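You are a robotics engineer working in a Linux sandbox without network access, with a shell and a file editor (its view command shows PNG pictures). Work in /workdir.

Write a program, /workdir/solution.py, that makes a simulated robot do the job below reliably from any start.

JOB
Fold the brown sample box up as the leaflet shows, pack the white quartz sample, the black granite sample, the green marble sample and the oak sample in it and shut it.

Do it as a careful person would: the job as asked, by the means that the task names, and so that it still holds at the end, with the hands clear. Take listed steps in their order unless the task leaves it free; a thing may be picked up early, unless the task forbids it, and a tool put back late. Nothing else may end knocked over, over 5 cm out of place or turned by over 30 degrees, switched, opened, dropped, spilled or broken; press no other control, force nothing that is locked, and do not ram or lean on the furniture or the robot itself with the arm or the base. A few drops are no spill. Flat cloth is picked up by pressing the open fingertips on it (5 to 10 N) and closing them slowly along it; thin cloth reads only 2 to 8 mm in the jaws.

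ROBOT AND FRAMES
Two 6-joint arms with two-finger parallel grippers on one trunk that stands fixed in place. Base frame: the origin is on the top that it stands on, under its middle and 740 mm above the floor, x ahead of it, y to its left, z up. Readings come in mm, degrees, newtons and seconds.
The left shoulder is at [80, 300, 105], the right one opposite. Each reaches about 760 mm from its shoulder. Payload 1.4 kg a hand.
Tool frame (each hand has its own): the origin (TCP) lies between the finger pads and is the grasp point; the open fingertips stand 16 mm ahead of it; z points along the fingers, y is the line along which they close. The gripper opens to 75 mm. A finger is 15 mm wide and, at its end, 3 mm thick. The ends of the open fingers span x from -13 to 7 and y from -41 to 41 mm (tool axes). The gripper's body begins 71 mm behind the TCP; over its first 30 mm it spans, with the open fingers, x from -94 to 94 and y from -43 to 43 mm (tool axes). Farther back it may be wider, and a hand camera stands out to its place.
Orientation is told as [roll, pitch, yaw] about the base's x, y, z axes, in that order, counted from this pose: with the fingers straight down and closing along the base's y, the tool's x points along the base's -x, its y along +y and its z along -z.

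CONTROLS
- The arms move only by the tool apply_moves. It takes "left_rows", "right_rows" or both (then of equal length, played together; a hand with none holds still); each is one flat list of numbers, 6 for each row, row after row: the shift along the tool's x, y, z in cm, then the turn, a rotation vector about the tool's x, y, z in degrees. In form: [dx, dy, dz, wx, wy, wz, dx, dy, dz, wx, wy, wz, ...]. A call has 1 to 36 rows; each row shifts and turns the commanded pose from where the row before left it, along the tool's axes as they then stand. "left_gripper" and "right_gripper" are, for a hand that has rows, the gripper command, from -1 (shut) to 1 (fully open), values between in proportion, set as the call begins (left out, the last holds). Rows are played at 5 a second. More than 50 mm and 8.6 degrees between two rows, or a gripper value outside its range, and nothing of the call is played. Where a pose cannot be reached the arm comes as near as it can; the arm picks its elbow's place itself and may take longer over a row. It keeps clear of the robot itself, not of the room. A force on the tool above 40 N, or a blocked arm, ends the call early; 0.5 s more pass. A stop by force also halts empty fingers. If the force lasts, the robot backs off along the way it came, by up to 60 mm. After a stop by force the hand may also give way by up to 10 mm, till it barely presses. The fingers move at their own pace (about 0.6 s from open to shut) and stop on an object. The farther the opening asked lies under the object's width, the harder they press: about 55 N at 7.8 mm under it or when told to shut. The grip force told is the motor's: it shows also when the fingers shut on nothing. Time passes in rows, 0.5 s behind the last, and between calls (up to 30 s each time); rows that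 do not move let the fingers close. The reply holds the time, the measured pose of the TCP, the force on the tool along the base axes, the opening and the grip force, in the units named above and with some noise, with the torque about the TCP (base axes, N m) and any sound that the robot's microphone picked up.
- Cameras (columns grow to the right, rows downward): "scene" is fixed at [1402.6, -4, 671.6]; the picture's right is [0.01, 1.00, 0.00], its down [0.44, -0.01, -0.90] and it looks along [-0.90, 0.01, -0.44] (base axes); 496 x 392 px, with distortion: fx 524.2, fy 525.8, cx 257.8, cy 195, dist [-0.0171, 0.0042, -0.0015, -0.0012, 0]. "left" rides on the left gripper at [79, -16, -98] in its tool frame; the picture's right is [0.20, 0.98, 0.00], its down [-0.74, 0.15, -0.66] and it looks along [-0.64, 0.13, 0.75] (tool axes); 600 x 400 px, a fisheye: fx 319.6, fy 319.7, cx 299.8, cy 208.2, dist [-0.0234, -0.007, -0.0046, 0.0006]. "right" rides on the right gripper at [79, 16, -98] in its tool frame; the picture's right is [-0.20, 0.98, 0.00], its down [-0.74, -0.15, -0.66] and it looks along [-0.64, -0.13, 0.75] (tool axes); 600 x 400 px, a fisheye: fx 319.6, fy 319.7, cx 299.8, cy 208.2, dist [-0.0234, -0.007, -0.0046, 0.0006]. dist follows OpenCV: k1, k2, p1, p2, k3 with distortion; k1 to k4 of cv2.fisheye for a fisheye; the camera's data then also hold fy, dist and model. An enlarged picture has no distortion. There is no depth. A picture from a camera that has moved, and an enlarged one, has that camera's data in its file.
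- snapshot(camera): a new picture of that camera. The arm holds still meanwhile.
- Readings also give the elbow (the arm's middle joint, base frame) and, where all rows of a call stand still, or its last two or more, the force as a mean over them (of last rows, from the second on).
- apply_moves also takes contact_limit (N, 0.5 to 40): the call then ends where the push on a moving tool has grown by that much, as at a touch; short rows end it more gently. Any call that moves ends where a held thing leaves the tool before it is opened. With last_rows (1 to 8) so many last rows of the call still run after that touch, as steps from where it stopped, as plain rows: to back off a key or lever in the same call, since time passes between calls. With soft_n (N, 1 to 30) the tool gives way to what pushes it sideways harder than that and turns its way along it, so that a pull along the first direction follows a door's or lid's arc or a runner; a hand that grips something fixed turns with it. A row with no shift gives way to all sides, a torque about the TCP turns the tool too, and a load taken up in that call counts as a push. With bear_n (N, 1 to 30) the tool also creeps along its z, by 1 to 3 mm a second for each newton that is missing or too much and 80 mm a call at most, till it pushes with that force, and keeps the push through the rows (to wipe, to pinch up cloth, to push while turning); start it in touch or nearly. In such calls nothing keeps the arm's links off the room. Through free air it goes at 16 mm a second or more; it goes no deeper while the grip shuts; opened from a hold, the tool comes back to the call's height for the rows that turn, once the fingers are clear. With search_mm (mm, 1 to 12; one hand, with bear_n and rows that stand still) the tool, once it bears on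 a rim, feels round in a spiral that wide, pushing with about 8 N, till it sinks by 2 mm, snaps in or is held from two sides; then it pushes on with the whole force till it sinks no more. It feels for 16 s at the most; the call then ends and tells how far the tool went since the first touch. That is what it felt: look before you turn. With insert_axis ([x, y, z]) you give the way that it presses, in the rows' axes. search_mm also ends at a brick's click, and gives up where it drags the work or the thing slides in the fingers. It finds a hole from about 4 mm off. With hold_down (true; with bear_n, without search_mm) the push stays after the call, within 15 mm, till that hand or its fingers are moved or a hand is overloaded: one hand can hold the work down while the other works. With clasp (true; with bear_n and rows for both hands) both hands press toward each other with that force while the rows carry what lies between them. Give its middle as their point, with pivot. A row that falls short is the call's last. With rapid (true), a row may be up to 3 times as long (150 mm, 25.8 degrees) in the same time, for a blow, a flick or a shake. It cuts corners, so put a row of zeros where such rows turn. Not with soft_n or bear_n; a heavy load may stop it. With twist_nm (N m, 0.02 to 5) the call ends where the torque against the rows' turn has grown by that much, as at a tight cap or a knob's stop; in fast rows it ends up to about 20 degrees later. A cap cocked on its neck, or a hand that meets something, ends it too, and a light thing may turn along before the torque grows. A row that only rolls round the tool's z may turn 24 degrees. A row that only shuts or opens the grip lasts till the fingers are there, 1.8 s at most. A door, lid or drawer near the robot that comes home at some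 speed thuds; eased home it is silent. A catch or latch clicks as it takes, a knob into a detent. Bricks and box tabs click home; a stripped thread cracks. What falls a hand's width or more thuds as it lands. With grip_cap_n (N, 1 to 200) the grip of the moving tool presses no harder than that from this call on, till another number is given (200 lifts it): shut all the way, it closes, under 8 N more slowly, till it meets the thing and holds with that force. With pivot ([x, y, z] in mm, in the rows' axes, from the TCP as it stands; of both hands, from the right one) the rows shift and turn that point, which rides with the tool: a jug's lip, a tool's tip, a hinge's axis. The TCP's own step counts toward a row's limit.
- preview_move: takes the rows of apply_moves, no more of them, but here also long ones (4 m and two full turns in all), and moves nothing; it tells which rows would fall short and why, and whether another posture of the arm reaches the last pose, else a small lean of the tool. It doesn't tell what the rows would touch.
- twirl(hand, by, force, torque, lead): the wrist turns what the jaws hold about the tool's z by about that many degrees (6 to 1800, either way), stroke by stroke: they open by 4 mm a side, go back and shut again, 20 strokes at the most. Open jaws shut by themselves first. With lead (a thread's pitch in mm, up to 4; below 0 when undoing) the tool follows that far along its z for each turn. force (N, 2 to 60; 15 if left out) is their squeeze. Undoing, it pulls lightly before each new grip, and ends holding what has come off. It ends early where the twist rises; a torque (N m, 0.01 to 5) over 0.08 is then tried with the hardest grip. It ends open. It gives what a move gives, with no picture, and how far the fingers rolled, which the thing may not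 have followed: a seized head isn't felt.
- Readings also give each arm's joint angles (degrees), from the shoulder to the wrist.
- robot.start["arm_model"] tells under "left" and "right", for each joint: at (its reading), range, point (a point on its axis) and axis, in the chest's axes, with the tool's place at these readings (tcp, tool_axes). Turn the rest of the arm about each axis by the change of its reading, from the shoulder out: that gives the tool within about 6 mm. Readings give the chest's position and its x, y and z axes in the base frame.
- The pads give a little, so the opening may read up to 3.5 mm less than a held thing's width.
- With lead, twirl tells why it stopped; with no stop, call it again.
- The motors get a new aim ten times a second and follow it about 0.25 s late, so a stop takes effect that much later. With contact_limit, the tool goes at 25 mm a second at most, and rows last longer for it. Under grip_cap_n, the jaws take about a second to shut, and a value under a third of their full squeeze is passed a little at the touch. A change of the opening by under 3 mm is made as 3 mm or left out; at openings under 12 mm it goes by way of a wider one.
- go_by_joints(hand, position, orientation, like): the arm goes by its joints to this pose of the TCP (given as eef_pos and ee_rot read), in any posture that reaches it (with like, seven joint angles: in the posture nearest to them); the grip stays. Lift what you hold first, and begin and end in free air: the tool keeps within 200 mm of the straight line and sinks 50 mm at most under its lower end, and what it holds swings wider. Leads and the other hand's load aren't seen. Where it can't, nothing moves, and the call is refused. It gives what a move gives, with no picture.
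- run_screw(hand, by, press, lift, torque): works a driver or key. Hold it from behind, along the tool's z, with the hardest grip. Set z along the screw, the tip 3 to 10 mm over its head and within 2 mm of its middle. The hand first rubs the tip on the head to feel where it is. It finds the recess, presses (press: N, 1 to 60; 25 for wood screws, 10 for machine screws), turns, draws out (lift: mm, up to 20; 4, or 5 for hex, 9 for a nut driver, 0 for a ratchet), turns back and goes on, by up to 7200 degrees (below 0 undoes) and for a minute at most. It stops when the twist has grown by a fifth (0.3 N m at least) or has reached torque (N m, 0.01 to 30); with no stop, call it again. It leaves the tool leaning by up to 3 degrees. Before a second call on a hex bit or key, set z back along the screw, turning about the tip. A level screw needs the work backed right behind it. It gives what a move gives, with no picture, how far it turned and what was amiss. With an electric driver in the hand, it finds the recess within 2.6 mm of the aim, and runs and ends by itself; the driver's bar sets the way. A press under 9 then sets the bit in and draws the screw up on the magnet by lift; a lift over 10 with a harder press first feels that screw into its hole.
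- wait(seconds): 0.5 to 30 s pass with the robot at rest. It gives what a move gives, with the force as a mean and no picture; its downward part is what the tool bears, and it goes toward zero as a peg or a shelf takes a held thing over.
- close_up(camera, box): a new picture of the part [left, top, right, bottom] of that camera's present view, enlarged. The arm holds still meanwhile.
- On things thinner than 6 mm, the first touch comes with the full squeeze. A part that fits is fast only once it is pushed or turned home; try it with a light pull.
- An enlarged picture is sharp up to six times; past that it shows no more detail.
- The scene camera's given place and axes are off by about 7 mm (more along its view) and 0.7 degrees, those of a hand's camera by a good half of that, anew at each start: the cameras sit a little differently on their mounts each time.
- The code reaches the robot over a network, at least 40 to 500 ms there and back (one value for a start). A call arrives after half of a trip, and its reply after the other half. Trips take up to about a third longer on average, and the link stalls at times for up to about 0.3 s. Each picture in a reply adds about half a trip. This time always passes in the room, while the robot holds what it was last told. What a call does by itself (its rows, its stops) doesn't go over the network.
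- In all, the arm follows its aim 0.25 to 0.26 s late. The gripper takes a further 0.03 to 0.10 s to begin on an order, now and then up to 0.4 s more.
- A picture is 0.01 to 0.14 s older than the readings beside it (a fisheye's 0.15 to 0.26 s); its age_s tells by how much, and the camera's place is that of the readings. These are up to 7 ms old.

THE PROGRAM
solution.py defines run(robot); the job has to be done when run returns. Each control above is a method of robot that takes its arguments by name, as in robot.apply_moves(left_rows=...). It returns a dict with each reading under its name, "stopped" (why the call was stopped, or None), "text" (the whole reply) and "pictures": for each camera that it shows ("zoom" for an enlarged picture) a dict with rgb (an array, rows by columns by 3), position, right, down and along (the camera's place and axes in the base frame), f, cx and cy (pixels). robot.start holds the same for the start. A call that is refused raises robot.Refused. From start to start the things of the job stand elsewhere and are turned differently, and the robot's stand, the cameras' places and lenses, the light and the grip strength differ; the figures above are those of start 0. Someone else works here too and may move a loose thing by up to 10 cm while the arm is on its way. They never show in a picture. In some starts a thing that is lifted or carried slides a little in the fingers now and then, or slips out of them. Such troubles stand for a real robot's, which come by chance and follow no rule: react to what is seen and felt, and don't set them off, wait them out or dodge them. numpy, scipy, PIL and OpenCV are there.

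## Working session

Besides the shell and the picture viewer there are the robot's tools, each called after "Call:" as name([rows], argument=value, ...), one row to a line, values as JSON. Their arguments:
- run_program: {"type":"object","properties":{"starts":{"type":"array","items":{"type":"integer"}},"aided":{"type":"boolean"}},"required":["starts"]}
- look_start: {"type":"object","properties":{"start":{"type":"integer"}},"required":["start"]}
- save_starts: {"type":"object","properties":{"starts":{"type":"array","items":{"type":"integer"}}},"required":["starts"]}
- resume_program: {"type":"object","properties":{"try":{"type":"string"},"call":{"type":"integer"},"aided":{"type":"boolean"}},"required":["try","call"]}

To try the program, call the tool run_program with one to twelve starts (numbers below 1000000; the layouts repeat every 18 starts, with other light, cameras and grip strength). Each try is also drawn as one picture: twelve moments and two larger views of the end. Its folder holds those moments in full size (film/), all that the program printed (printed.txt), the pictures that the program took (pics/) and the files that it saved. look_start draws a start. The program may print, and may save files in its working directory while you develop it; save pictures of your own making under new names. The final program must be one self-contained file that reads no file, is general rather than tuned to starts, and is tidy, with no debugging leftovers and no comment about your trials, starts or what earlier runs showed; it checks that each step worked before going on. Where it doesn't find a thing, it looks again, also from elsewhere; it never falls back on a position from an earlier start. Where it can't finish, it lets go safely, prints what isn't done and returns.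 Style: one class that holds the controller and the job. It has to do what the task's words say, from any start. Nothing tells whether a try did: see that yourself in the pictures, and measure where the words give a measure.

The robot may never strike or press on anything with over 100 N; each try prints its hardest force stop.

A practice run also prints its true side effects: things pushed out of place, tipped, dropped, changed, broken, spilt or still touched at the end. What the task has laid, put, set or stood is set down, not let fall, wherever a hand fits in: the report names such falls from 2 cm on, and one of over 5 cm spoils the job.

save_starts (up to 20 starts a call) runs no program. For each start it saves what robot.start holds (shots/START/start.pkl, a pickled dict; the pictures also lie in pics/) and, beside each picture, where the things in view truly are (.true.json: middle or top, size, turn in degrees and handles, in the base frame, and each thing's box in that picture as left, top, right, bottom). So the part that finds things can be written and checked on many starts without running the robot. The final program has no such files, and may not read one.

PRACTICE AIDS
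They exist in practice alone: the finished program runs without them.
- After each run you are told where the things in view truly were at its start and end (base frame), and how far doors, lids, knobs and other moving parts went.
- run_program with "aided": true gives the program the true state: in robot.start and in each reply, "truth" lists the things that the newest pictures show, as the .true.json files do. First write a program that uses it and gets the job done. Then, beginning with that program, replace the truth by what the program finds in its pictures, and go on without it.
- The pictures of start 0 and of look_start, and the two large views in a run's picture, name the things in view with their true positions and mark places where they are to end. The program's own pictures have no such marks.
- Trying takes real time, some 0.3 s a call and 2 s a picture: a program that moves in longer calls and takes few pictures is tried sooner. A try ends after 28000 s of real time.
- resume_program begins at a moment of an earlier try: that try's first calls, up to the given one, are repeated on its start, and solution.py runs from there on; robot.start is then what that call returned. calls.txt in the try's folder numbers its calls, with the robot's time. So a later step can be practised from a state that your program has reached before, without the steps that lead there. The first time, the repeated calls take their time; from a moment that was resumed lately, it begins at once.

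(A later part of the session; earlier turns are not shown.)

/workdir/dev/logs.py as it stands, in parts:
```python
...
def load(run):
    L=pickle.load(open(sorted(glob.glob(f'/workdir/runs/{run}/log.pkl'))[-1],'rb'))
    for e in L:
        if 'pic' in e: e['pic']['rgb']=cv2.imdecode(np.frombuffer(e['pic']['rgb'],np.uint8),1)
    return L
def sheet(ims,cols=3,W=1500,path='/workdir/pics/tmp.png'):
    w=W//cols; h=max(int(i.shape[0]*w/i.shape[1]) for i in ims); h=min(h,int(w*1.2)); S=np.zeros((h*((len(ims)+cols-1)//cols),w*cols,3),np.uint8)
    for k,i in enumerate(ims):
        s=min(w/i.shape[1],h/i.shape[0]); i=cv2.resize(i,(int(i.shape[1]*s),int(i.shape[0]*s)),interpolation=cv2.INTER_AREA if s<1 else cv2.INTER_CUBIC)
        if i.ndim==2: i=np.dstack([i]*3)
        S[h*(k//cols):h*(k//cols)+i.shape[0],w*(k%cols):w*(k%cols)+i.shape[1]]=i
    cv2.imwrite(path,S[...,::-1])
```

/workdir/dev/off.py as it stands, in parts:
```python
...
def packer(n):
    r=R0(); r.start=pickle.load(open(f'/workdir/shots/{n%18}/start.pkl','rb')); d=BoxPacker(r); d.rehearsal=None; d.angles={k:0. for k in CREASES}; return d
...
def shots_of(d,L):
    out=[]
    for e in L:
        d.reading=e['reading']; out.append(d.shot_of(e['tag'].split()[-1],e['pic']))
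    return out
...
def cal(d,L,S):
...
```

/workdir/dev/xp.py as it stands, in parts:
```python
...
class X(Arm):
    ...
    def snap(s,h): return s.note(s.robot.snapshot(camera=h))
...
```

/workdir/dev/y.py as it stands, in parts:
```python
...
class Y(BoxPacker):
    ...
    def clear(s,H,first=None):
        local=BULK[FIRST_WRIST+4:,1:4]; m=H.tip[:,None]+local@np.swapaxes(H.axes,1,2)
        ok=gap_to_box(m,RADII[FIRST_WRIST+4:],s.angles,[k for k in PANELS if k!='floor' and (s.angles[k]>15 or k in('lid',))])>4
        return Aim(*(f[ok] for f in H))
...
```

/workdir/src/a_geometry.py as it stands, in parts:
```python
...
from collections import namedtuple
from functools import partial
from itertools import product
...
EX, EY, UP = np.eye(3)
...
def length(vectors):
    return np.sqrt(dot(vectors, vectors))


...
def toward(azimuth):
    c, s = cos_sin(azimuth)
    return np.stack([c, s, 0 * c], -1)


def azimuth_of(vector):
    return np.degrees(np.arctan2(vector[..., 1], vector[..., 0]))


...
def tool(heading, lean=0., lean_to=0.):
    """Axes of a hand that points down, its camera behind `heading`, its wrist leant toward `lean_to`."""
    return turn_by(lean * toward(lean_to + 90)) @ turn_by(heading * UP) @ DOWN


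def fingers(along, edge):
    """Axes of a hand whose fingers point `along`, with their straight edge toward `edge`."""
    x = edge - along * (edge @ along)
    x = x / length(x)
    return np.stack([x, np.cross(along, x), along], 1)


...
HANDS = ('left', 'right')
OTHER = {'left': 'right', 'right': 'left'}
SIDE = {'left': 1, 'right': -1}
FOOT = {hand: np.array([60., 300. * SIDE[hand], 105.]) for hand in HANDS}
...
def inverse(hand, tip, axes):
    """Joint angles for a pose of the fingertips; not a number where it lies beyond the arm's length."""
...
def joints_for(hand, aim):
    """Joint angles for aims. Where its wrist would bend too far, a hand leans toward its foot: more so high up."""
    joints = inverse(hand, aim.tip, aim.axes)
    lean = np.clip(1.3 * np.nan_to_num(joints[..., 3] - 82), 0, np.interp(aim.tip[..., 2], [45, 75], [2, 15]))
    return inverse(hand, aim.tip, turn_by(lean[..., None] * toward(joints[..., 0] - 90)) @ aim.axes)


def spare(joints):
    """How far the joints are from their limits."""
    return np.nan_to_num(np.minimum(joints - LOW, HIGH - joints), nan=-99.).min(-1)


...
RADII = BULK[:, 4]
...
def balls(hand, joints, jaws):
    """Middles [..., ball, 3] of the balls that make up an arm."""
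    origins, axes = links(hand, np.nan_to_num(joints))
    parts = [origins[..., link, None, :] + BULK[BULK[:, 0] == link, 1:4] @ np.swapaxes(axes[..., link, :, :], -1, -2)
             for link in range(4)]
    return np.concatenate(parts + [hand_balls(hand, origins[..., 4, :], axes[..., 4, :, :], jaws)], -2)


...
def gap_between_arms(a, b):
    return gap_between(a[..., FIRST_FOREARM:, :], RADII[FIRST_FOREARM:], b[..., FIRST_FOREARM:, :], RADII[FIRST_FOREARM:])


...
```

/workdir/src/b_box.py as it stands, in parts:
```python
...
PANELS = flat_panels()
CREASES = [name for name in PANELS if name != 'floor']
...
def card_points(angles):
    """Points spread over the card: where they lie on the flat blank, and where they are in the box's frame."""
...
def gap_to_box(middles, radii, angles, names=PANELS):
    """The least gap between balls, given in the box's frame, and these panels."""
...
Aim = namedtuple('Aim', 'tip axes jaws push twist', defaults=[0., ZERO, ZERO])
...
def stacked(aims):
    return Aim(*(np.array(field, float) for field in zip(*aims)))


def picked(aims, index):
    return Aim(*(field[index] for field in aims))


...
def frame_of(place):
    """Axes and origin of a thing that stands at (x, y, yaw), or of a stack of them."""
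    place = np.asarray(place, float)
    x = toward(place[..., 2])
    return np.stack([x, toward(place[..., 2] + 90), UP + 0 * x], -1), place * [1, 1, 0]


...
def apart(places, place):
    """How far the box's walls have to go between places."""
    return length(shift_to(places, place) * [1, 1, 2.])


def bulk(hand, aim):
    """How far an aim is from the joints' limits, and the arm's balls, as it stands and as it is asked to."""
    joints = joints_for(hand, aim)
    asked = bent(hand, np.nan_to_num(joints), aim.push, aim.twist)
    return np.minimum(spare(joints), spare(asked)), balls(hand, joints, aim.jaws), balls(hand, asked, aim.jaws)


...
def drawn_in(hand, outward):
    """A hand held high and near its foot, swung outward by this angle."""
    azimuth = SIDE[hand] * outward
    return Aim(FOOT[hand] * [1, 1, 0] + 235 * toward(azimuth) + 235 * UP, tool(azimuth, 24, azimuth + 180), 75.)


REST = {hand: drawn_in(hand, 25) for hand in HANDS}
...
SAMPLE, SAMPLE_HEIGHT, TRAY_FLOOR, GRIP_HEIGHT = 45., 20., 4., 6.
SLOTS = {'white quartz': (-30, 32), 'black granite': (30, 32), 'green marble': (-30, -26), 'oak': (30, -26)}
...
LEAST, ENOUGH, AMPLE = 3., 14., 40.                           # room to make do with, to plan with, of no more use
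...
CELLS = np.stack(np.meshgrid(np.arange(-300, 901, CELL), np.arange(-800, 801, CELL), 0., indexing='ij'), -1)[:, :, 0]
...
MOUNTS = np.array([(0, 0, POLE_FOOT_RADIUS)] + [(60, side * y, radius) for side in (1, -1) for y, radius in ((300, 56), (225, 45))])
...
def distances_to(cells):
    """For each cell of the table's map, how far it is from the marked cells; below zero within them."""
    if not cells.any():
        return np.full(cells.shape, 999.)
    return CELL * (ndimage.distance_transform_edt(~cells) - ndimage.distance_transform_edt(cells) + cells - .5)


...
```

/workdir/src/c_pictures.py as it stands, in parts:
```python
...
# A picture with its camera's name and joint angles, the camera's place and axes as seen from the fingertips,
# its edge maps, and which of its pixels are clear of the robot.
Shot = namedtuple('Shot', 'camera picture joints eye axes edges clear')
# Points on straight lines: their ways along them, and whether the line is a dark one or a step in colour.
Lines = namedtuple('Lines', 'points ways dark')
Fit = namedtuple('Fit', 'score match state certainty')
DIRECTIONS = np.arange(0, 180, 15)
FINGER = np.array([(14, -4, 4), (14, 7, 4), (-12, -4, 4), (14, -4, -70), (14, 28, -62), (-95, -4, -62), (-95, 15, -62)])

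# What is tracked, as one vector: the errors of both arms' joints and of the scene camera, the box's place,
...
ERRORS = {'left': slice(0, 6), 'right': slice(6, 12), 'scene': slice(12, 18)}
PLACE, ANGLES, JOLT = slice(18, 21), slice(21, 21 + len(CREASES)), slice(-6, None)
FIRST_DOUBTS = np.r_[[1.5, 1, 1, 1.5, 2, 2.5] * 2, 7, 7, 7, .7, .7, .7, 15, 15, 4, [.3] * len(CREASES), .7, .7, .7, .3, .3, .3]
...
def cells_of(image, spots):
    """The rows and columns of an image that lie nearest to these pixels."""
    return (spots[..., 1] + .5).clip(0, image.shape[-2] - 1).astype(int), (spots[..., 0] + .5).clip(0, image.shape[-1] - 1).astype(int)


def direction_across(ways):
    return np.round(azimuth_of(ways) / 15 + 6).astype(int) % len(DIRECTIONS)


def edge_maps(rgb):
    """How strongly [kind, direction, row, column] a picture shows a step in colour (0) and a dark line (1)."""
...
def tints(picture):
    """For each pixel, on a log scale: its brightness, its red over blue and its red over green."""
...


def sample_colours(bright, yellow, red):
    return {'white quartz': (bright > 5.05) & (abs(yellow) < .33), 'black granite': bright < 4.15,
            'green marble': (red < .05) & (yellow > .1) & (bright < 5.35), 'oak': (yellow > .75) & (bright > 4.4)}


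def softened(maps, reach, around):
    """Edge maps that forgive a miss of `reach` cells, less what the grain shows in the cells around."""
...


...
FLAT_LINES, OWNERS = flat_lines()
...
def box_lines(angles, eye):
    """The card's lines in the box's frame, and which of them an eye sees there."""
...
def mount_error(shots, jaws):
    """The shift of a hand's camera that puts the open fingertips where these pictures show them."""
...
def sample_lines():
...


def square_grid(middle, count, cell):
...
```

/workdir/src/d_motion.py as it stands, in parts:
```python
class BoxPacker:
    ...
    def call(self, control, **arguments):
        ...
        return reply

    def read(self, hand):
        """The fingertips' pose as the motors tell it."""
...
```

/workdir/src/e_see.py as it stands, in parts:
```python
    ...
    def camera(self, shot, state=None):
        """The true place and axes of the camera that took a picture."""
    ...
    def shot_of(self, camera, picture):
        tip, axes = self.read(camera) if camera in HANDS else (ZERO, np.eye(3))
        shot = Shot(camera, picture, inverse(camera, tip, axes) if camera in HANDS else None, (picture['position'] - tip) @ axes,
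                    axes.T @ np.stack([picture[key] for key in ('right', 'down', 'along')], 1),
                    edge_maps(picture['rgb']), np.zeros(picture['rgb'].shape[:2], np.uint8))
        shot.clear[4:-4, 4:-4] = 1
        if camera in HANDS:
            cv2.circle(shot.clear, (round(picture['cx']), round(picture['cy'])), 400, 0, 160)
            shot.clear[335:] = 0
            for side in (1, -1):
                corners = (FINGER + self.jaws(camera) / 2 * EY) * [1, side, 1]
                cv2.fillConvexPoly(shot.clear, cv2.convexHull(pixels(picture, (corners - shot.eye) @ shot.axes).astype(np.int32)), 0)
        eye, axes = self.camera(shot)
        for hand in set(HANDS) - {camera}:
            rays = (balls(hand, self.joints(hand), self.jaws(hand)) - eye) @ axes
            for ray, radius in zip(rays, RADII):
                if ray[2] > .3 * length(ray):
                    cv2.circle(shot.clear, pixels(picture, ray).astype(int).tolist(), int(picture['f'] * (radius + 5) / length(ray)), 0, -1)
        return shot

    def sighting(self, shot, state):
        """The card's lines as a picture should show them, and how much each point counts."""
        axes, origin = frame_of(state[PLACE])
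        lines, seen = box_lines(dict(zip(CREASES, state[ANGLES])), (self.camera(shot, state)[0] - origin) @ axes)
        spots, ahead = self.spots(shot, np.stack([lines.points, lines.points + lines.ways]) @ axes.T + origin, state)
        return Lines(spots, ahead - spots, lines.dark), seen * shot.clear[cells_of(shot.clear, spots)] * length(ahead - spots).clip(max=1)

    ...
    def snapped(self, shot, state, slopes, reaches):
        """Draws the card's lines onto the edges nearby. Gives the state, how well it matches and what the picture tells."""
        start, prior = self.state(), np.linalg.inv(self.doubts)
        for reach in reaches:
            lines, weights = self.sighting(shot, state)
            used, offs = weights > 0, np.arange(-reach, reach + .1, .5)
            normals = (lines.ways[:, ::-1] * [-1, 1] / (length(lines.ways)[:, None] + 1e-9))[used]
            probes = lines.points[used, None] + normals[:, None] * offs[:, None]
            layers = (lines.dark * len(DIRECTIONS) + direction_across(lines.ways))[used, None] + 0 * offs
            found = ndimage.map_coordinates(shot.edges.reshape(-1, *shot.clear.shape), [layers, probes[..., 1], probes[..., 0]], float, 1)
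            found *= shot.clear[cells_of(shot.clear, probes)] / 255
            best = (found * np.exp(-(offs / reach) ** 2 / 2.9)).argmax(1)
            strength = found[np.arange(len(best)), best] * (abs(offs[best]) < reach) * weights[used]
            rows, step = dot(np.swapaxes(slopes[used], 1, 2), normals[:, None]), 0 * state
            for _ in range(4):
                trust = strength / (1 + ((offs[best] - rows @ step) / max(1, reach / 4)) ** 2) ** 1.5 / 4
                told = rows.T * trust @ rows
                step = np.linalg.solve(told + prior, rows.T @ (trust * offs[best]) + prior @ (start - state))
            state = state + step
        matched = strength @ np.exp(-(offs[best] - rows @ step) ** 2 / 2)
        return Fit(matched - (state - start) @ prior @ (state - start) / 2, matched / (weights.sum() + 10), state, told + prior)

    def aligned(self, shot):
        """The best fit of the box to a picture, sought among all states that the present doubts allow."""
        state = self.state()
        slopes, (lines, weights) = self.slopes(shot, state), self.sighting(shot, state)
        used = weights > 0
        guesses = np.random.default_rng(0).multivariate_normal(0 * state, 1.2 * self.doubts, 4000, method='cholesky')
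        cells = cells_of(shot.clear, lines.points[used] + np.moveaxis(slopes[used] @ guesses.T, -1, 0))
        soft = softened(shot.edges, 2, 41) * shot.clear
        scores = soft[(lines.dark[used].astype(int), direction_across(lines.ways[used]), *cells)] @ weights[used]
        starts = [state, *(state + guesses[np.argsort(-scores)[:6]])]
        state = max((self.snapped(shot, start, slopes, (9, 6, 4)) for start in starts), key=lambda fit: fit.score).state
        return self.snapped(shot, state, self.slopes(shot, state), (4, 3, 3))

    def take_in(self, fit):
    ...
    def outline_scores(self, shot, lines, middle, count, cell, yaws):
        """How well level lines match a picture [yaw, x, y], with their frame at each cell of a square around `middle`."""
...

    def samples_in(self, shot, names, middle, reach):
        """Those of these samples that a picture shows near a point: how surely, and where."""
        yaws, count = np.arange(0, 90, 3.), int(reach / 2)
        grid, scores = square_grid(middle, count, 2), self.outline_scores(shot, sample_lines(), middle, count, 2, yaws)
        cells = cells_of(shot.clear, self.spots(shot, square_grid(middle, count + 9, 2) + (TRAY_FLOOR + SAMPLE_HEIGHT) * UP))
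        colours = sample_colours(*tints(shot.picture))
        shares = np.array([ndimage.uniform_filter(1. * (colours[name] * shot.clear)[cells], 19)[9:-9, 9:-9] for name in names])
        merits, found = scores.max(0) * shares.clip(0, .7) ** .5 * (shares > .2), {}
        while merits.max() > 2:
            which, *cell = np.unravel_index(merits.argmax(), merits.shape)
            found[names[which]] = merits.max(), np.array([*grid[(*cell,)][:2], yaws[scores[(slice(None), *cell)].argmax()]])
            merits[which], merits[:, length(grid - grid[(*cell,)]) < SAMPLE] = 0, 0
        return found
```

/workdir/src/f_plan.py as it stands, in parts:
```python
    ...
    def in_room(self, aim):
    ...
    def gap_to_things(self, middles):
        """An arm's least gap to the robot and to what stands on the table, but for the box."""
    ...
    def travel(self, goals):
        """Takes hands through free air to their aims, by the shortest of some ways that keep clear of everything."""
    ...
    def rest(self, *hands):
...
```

```bash
cd /workdir; python3 - <<'E'
s=open('/workdir/src/c_pictures.py').read()
s=s.replace("""# its edge maps, and which of its pixels are clear of the robot.
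Shot = namedtuple('Shot', 'camera picture joints eye axes edges clear')""","""# its edge maps, sharp and softened, and which of its pixels are clear of the robot.
Shot = namedtuple('Shot', 'camera picture joints eye axes edges soft clear')""")
s=s.replace("Fit = namedtuple('Fit', 'score match state certainty')","Fit = namedtuple('Fit', 'score match shown state certainty')")
s=s.replace('''    return {'white quartz': (bright > 5.05) & (abs(yellow) < .33), 'black granite': bright < 4.15,
            'green marble': (red < .05) & (yellow > .1) & (bright < 5.35), 'oak': (yellow > .75) & (bright > 4.4)}
''','''    """Which pixels have the colour of each sample, in the order of SLOTS."""
    return np.array([(bright > 5.05) & (abs(yellow) < .33), bright < 4.15,
                     (red < .05) & (yellow > .1) & (bright < 5.35), (yellow > .75) & (bright > 4.4)])


def woody(warmth, yellow, red):
    """Which pixels show wood or card, by their warmth against that of the best lit wood."""
    return ((warmth > -.14) | (yellow > .62) & (warmth > -.6)) & (red < .45)
''')
s+='''

def peaks_of(merits, places, count, spacing):
    """The indices of the highest merits whose places lie well apart."""
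    merits, peaks = merits.copy(), []
    for _ in range(count):
        peaks.append(np.unravel_index(merits.argmax(), merits.shape))
        merits[spacing(places, places[peaks[-1]]) < 1] = -np.inf
    return peaks


def viewpoints(hand, target):
    """Aims from which a hand's camera shows a point above its fingers."""
    axes = np.array([tool(heading, lean, azimuth_of(FOOT[hand] - target)) for heading in range(0, 360, 30) for lean in (0, 15, 30)])
    return stacked([Aim(target - turn @ [82 - .34 * far, -16 * SIDE[hand], .94 * far - 114], turn, 75.) for turn in axes for far in (215, 265)])
'''
open('/workdir/src/c_pictures.py','w').write(s)

s=open('/workdir/src/e_see.py').read()
s=s.replace('''        shot = Shot(camera, picture, inverse(camera, tip, axes) if camera in HANDS else None, (picture['position'] - tip) @ axes,
                    axes.T @ np.stack([picture[key] for key in ('right', 'down', 'along')], 1),
                    edge_maps(picture['rgb']), np.zeros(picture['rgb'].shape[:2], np.uint8))
''','''        edges = edge_maps(picture['rgb'])
        shot = Shot(camera, picture, inverse(camera, tip, axes) if camera in HANDS else None, (picture['position'] - tip) @ axes,
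                    axes.T @ np.stack([picture[key] for key in ('right', 'down', 'along')], 1),
                    edges, softened(edges, 2, 41).astype(np.float16), np.zeros(edges.shape[2:], np.uint8))
''')
s=s.replace('''        soft = softened(shot.edges, 2, 41) * shot.clear
        scores = soft[(lines.dark[used].astype(int), direction_across(lines.ways[used]), *cells)] @ weights[used]
''','''        scores = shot.soft[(1 * lines.dark[used], direction_across(lines.ways[used]), *cells)] * shot.clear[cells] @ weights[used]
''')
s=s.replace("return Fit(matched - (state - start) @ prior @ (state - start) / 2, matched / (weights.sum() + 10), state, told + prior)",
"return Fit(matched - (state - start) @ prior @ (state - start) / 2, matched / (weights.sum() + 10), weights.sum(), state, told + prior)")
s=s.replace('''    def sighting(self''','''    def snap(self, camera, points=None):
        """A new picture. That of the scene camera is enlarged on these points, or on the box."""
        if camera in HANDS:
            return self.shot_of(camera, self.call('snapshot', camera=camera)['pictures'][camera])
        spots = self.spots(self.lenses[camera], self.in_room(Aim(card_points(self.angles)[1], np.eye(3))).tip if points is None else points)
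        size = self.lenses[camera].clear.shape[::-1]
        box = np.r_[(spots.min(0) - 12).clip(0, np.subtract(size, 40)), (spots.max(0) + 12).clip(40, size)]
        return self.shot_of(camera, self.call('close_up', camera=camera, box=box.tolist())['pictures']['zoom'])

    def sighting(self''')
i=s.index("    def samples_in(")
s=s[:i]+'''    def blocks_in(self, shot, middle, reach):
        """The blocks of a sample's size that a picture shows near a point: their places and their shares of each colour."""
        yaws, count = np.arange(0, 90, 3.), int(reach / 2)
        grid, scores = square_grid(middle, count, 2), self.outline_scores(shot, sample_lines(), middle, count, 2, yaws)
        cells = cells_of(shot.clear, self.spots(shot, square_grid(middle, count + 9, 2) + (TRAY_FLOOR + SAMPLE_HEIGHT) * UP))
        colours = (sample_colours(*tints(shot.picture)) * shot.clear)[(slice(None), *cells)]
        shares = ndimage.uniform_filter(1. * colours, (1, 19, 19))[:, 9:-9, 9:-9]
        merits = scores.max(0) * shares.sum(0).clip(0, .7) ** .5
        return [(np.array([*grid[cell][:2], yaws[scores[(slice(None), *cell)].argmax()]]), shares[(slice(None), *cell)])
                for cell in peaks_of(merits, grid, 6, lambda a, b: length(a - b) / SAMPLE) if merits[cell] > 3.5]

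    def map_table(self, shots):
        """Maps what stands on the table and where it ends. What no picture shows is kept off as a low thing."""
        views = []
        for hand in HANDS:
            own = [(shot, cells_of(shot.clear, self.spots(shot, CELLS))) for shot in shots if shot.camera == hand]
            bright, yellow, red = np.stack([tints(shot.picture)[(slice(None), *cells)] for shot, cells in own], 1)
            far = np.array([np.where(shot.clear[cells], length(CELLS - self.camera(shot)[0]), 999) for shot, cells in own])
            views.append([far, bright + yellow - np.percentile((bright + yellow)[far < 750], 90), yellow, red])
        far, warmth, yellow, red = np.concatenate(views, 1)
        shown, patch = far < 750, np.ones((3, 3))
        other = np.array([ndimage.binary_dilation(ndimage.binary_opening(part, patch)) for part in shown & ~woody(warmth, yellow, red)])
        table = ndimage.binary_opening((shown & ~other).any(0), patch)
        table |= (length(CELLS[..., None, :2] - MOUNTS[:, :2]) < MOUNTS[:, 2] + 25).any(-1)
        blue = np.take_along_axis(shown & (yellow < .12) & (warmth < -.45), far.argmin(0)[None], 0)[0]
        self.tray = ndimage.binary_fill_holes(ndimage.binary_closing(ndimage.binary_opening(blue, patch[:2, :2]), patch, 3))
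        dark = shown.any(0) & ~(shown & ((warmth > -.42) | (red > .45))).any(0)
        void = ndimage.binary_dilation(ndimage.binary_opening(dark & ~self.tray, patch, 3), patch, 2) & ~table
        tall = ndimage.binary_opening(shown.any(0) & ~table & ~void & ~self.tray, patch)
        self.to_void, self.to_tall = distances_to(void), distances_to(tall)
        self.to_thing = distances_to(ndimage.binary_opening(~table & ~void, patch) | self.tray)

    # -------------------------------------------------------------------------------- looking

    def doubt(self, part, by):
        index = np.arange(len(self.doubts))[part]
        self.doubts[index, index] += np.square(by)

    def worth(self, shot, creases):
        """How much a picture tells of the box's place, and of the angles of these creases."""
        state, bent_state = self.state(), self.state()
        bent_state[ANGLES] += 4 * np.isin(CREASES, creases)
        lines, weights = self.sighting(shot, state)
        (x, y), (along_x, along_y) = (self.sighting(shot, bent_state)[0].points - lines.points).T, lines.ways.T
        return np.sqrt(weights.sum()) + 2 * np.sqrt(weights @ abs(x * along_y - y * along_x).clip(max=3))

    def view(self, target, creases=None, hands=HANDS, shunned=()):
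        """Takes a picture of a point (of the box, if creases are given), from elsewhere than the shunned ones."""
        options, (axes, origin) = [], frame_of(self.place)
        for hand in hands:
            aims = viewpoints(hand, target)
            joints = joints_for(hand, aims)
            middles = balls(hand, joints, 75.)
            rooms = np.min([3 * spare(joints), self.gap_to_things(middles), gap_to_box((middles - origin) @ axes, RADII, self.angles),
                            gap_between_arms(middles, bulk(OTHER[hand], REST[OTHER[hand]])[1]), np.full(len(joints), 30)], 0)
            for index in np.flatnonzero(rooms > ENOUGH):
                shot = self.lenses[hand]._replace(joints=joints[index] - self.offset[hand])
                eye = self.camera(shot)[0]
                merit = 30 * (eye - target)[2] / length(eye - target) if creases is None else self.worth(shot, creases)
                merit += min([length(eye - self.camera(old)[0]) for old in shunned] + [160]) / 8 + rooms[index] / 3
                options.append((merit - length(joints[index] - self.joints(hand)) / 50, hand, picked(aims, index)))
        if not options:
            raise RuntimeError('no camera gets a view')
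        _, hand, aim = max(options, key=lambda option: option[0])
        self.go_to({hand: aim})
        return self.snap(hand)

    def view_box(self, creases=(), **options):
        wanted = np.isin(list(PANELS), creases)[OWNERS]
        points = box_lines(self.angles, None)[0].points
        target = .7 * points[wanted].mean(0) + .3 * points.mean(0) if wanted.any() else points.mean(0) / 2
        return self.view(self.in_room(Aim(target, np.eye(3))).tip, creases, **options)

    def follow(self, shots):
        """Corrects what is tracked by the pictures that match it, and gives their fits."""
        fits = []
        for shot in shots:
            self.doubt(ERRORS[shot.camera], .1 * (shot.camera in HANDS))
            fits.append(self.aligned(shot))
            if fits[-1].match > MATCH:
                self.take_in(fits[-1])
        return fits

    def locate_box(self, shots, middle, reach):
        """The likeliest places of the box around a point."""
        yaws, count = np.arange(-180, 180, 3.), int(reach / 5)
        lines, seen = box_lines(self.angles, 999 * UP)
        lines, scores = Lines(*(field[seen & (abs(lines.ways[:, 2]) < .15)] for field in lines)), 0
        for shot in shots:
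            bright, yellow, red = tints(shot.picture)
            wood = cv2.morphologyEx(np.uint8(woody(bright + yellow - 5.7, yellow, red)), cv2.MORPH_CLOSE, np.ones((9, 9)))
            found = self.outline_scores(shot._replace(clear=shot.clear * cv2.erode(wood, np.ones((9, 9)))), lines, middle, count, 5, yaws)
            scores = scores + ndimage.maximum_filter(found, (3, 9, 9), mode='wrap').clip(0) ** 2 + found / 10
        places = square_grid(middle, count, 5) + yaws[:, None, None, None] * UP
        return [places[index] for index in peaks_of(scores, places, 4, lambda a, b: apart(a, b) / 60)]

    def settle_on(self, guesses, shots):
        """Takes the guess at the box's place that fits the pictures best, and tells whether it fits them well."""
        offset, angles, doubts, outcomes = self.offset, self.angles, self.doubts, []
        for guess in guesses:
            self.offset, self.place, self.angles, self.doubts = offset, guess, angles, doubts.copy()
            self.doubt(PLACE, FIRST_DOUBTS[PLACE])
            fits = [fit for fit in self.follow(shots) if fit.match > MATCH]
            outcomes.append((sum(fit.score for fit in fits), len(fits), self.offset, self.place, self.angles, self.doubts))
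        _, count, self.offset, self.place, self.angles, self.doubts = max(outcomes, key=lambda outcome: outcome[0])
        if count <= len(shots) / 2:
            self.offset, self.angles, self.doubts = offset, angles, doubts
        return count > len(shots) / 2

    def survey(self):
        """Pictures of the table all round, from the hands held high and from the scene camera."""
        shots = []
        for swings in ((0, 0), (-45, 15), (-85, 25), (25, -85), (15, -45)):
            self.travel({hand: drawn_in(hand, swing) for hand, swing in zip(HANDS, swings)})
            shots += [self.snap(hand) for hand, swing in zip(HANDS, swings) if swing <= 0]
        self.rest()
        return shots + [self.snap('scene', np.array([(0, 300, 0), (0, -480, 0), (300, -480, 0), (560, -100, 0), (560, 200, 0)]))]

    def find_box(self, shots):
        """Finds the box from these pictures and from nearer ones, which it adds to them."""
        for turn in range(3):
            guesses, views = self.locate_box(shots[-12:], (250, 0), 400), []
            self.place = guesses[turn]
            for hand in ('left', 'left', 'right', 'right'):
                with suppress(RuntimeError):
                    views.append(self.view_box(hands=[hand], shunned=views))
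            shots += views
            for hand in HANDS:
                error = mount_error([shot for shot in shots if shot.camera == hand], self.lenses_jaws[hand])
                self.mount[hand] = self.mount[hand] if error is None else error
            if self.settle_on(guesses, views + [self.snap('scene')]):
                return
        raise RuntimeError('the box is not to be seen')

    def measure(self, creases, shots):
        """Finds the angles of these creases, each by trying them all. Tells whether the pictures leave no doubt."""
        jolts, sure = [fit.state[JOLT] for fit in self.follow(shots)], True
        for name in creases:
            angles, scores = np.arange(-9, 140, 3.), []
            for self.angles[name] in angles:
                scores.append(0.)
                for shot, jolt in zip(shots, jolts):
                    lines, weights = self.sighting(shot, np.r_[self.state()[:-6], jolt])
                    scores[-1] += shot.soft[(1 * lines.dark, direction_across(lines.ways), *cells_of(shot.clear, lines.points))] @ weights
            self.angles[name] = angles[np.argmax(scores)]
            sure &= max(scores) > np.max(scores, where=abs(angles - self.angles[name]) > 15, initial=-99) + 2
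            self.doubt(ANGLES.start + CREASES.index(name), 3)
        return sure

    def find_samples(self, names):
        """Finds these samples. Polished stone can glare white, so it looks from more sides till each shows its own colour."""
        known = [self.samples[name] for name in names if name in self.samples]
        middle, blocks, shots = np.mean(known, 0) * [1, 1, 0] if known else self.tray_middle(), [], []
        for turn in range(6):
            target = middle + 20 * UP + (turn > 2) * 110 * toward(120 * turn)
            with suppress(RuntimeError):
                shots.append(self.view(target, shunned=shots))
                for place, shares in self.blocks_in(shots[-1], target, 170):
                    same = [block for block in blocks if length((block[0] - place)[:2]) < 30]
                    if same:
                        same[0][1][:] = min(same[0][1][0], shares[0]), *np.maximum(same[0][1], shares)[1:]
                    elif gap_to_box(((place * [1, 1, 0] - frame_of(self.place)[1]) @ frame_of(self.place)[0])[None], 0, self.angles) > 20:
                        blocks.append((place, shares))
            if len(blocks) >= len(names):
                shares = np.array([block[1] for block in blocks]).T[[list(SLOTS).index(name) for name in names]]
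                rows, columns = optimize.linear_sum_assignment(np.sqrt(shares.clip(0)), True)
                if shares[rows, columns].min() > .2:
                    self.samples.update({name: blocks[column][0] for name, column in zip(names, columns)})
                    return shots
        raise RuntimeError('a sample is not to be seen')

    def tray_middle(self):
        labels = ndimage.label(self.tray & (length(CELLS - [200, 0, 0]) < 560))[0]
        if not labels.any():
            raise RuntimeError('the tray is not to be seen')
        return CELLS[labels == 1 + np.bincount(labels.ravel())[1:].argmax()].mean(0)
'''
open('/workdir/src/e_see.py','w').write(s)
s=open('/workdir/src/c_pictures.py').read()
s=s.replace("DIRECTIONS = np.arange(0, 180, 15)\n","DIRECTIONS = np.arange(0, 180, 15)\nMATCH = .2                                                    # the least share of its lines that a picture of the box shows\n")
open('/workdir/src/c_pictures.py','w').write(s)
s=open('/workdir/src/a_geometry.py').read()
s=s.replace("from functools import partial","from contextlib import suppress\nfrom functools import partial")
open('/workdir/src/a_geometry.py','w').write(s)
E
cat > dev/t_w2.py <<'E'
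exec(open('/workdir/dev/off.py').read())
def mapim(d):
    im=np.full((*d.to_thing.shape,3),200,np.uint8); im[d.to_void<0]=40; im[d.to_thing<0]=(230,160,60); im[d.to_tall<0]=(220,40,40); im[d.tray]=(40,80,220)
    im=cv2.resize(im,None,fx=4,fy=4,interpolation=cv2.INTER_NEAREST)
    def px(p): return (int((p[1]+805)*.4),int((p[0]+305)*.4))
    B,o=frame_of(d.place)
    for p in card_points(d.angles)[1]@B.T+o: cv2.circle(im,px(p),1,(0,0,0),-1)
    for k,t in d.TT.items():
        if k in('box leaflet','blue sample tray','red t-shirt'):
            B,o=frame_of([*t['centre'][:2],t['yaw']]); cv2.polylines(im,[np.array([px(o+B@[a*t['size'][0]/2,b*t['size'][1]/2,0]) for a,b in((1,1),(1,-1),(-1,-1),(-1,1))])],True,(0,160,0),2)
    return im[::-1,::-1]
ims=[]
for n in (0,3,5,7,9,13):
    d=packer(n); S0=[d.shot_of(h,d.reading['pictures'][h]) for h in HANDS]; L=load(f'060_start{n}'); S=shots_of(d,L); cal(d,L,S); d.TT=L[-1]['things']
    d.map_table(S0+S); ims.append(mapim(d)); print(n,d.tray_middle())
sheet(ims,3,1900)
E
sed -n '/^def mapim/,/return im/p' dev/t_w2.py >> dev/off.py; OMP_NUM_THREADS=1 python3 dev/t_w2.py
```

```text
0 [466.5 208.7   0. ]Traceback (most recent call last):
  File "/workdir/dev/t_w2.py", line 15, in <module>
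    d.map_table(S0+S); ims.append(mapim(d)); print(n,d.tray_middle())
                                  ~~~~~^^^
  File "/workdir/dev/t_w2.py", line 10, in mapim
    B,o=frame_of([*t['centre'][:2],t['yaw']]); cv2.polylines(im,[np.array([px(o+B@[a*t['size'][0]/2,b*t['size'][1]/2,0]) for a,b in((1,1),(1,-1),(-1,-1),(-1,1))])],True,(0,160,0),2)
                                   ~^^^^^^^
KeyError: 'yaw'
```

View /workdir/pics/tmp.png

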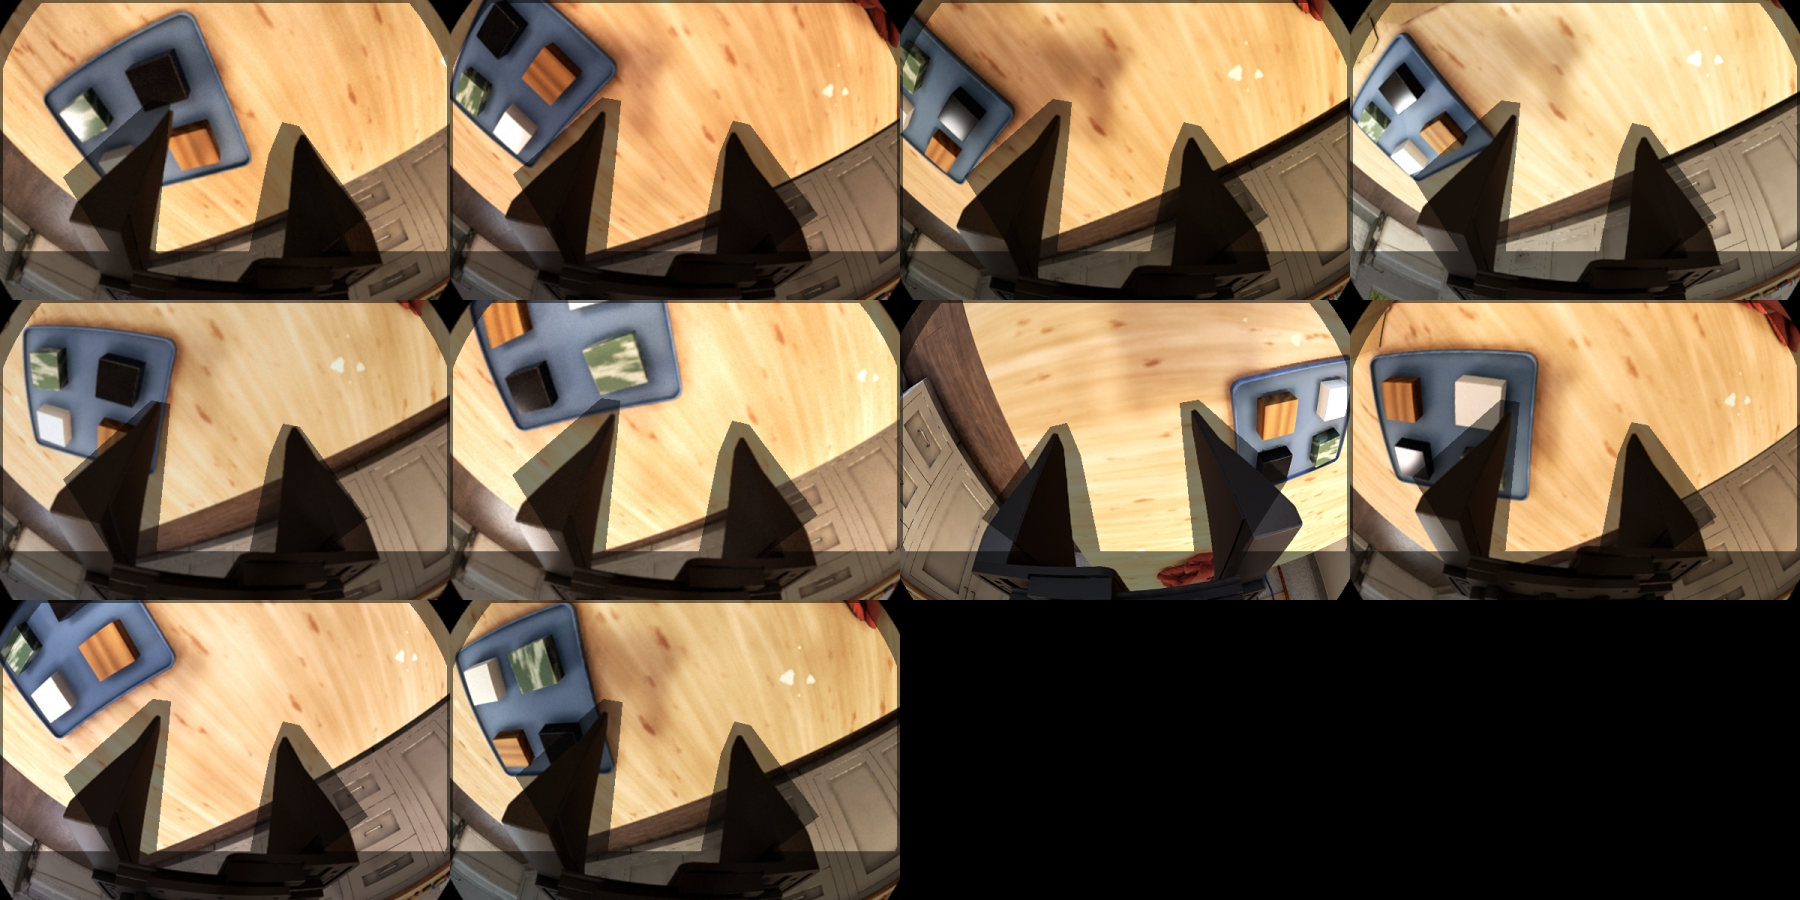

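```bash
cd /workdir; ls; ls src dev; wc -l src/*.py; cat dev/mk.sh; cat dev/res.sh
```

```text
__pycache__
dev
pics
runs
shots
solution.py
src
src_old
start0
dev:
arm.py
arm_009_start1.pkl
arm_009_start11.pkl
blank.py
cal.py
dims.py
e1.py
e10.py
e11.py
e12.py
e13.py
e14.py
e15.py
e16.py
e17.py
e18.py
e19.py
e2.py
e20.py
e21.py
e22.py
e23.py
e24.py
e25.py
e26.py
e27.py
e28.py
e29.py
e3.py
e30.py
e4.py
e5.py
e6.py
e7.py
e8.py
e9.py
fake.py
fing.py
kin.py
lib.py
logs.py
mk.sh
mock.py
mosaic.py
off.py
p1.py
p2.py
p3.py
p4.py
p5.py
probe.pkl
probe2.pkl
res.sh
s1.py
sheet.py
t_arm.py
t_arm2.py
t_chain.py
t_col.py
t_col0.py
t_col1.py
t_col2.py
t_feas.py
t_feas2.py
t_fit.py
t_g.py
t_k.py
t_map.py
t_tip.py
t_tip2.py
t_v.py
t_w.py
t_w2.py
t_why.py
top.py
util.py
vis.py
xp.py
y.py

src:
a_geometry.py
b_box.py
c_pictures.py
d_motion.py
e_see.py
f_plan.py
g_fold.py
h_job.py
  208 src/a_geometry.py
  249 src/b_box.py
  167 src/c_pictures.py
  112 src/d_motion.py
  299 src/e_see.py
  208 src/f_plan.py
  250 src/g_fold.py
   56 src/h_job.py
 1549 total
#!/bin/bash
cd /workdir/dev; cat ../src/[a-x]_*.py "$@" > ../solution.py; python3 -m py_compile ../solution.py
#!/bin/bash
cd /workdir/dev; run=$(ls -d ../runs/$1* | tail -1); n=$2; shift; shift
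cat ../src/[a-x]_*.py "$@" > ../solution.py; echo "STATE='$(cat $run/state_$n.txt)'" >> ../solution.py; python3 -m py_compile ../solution.py; basename $run
```

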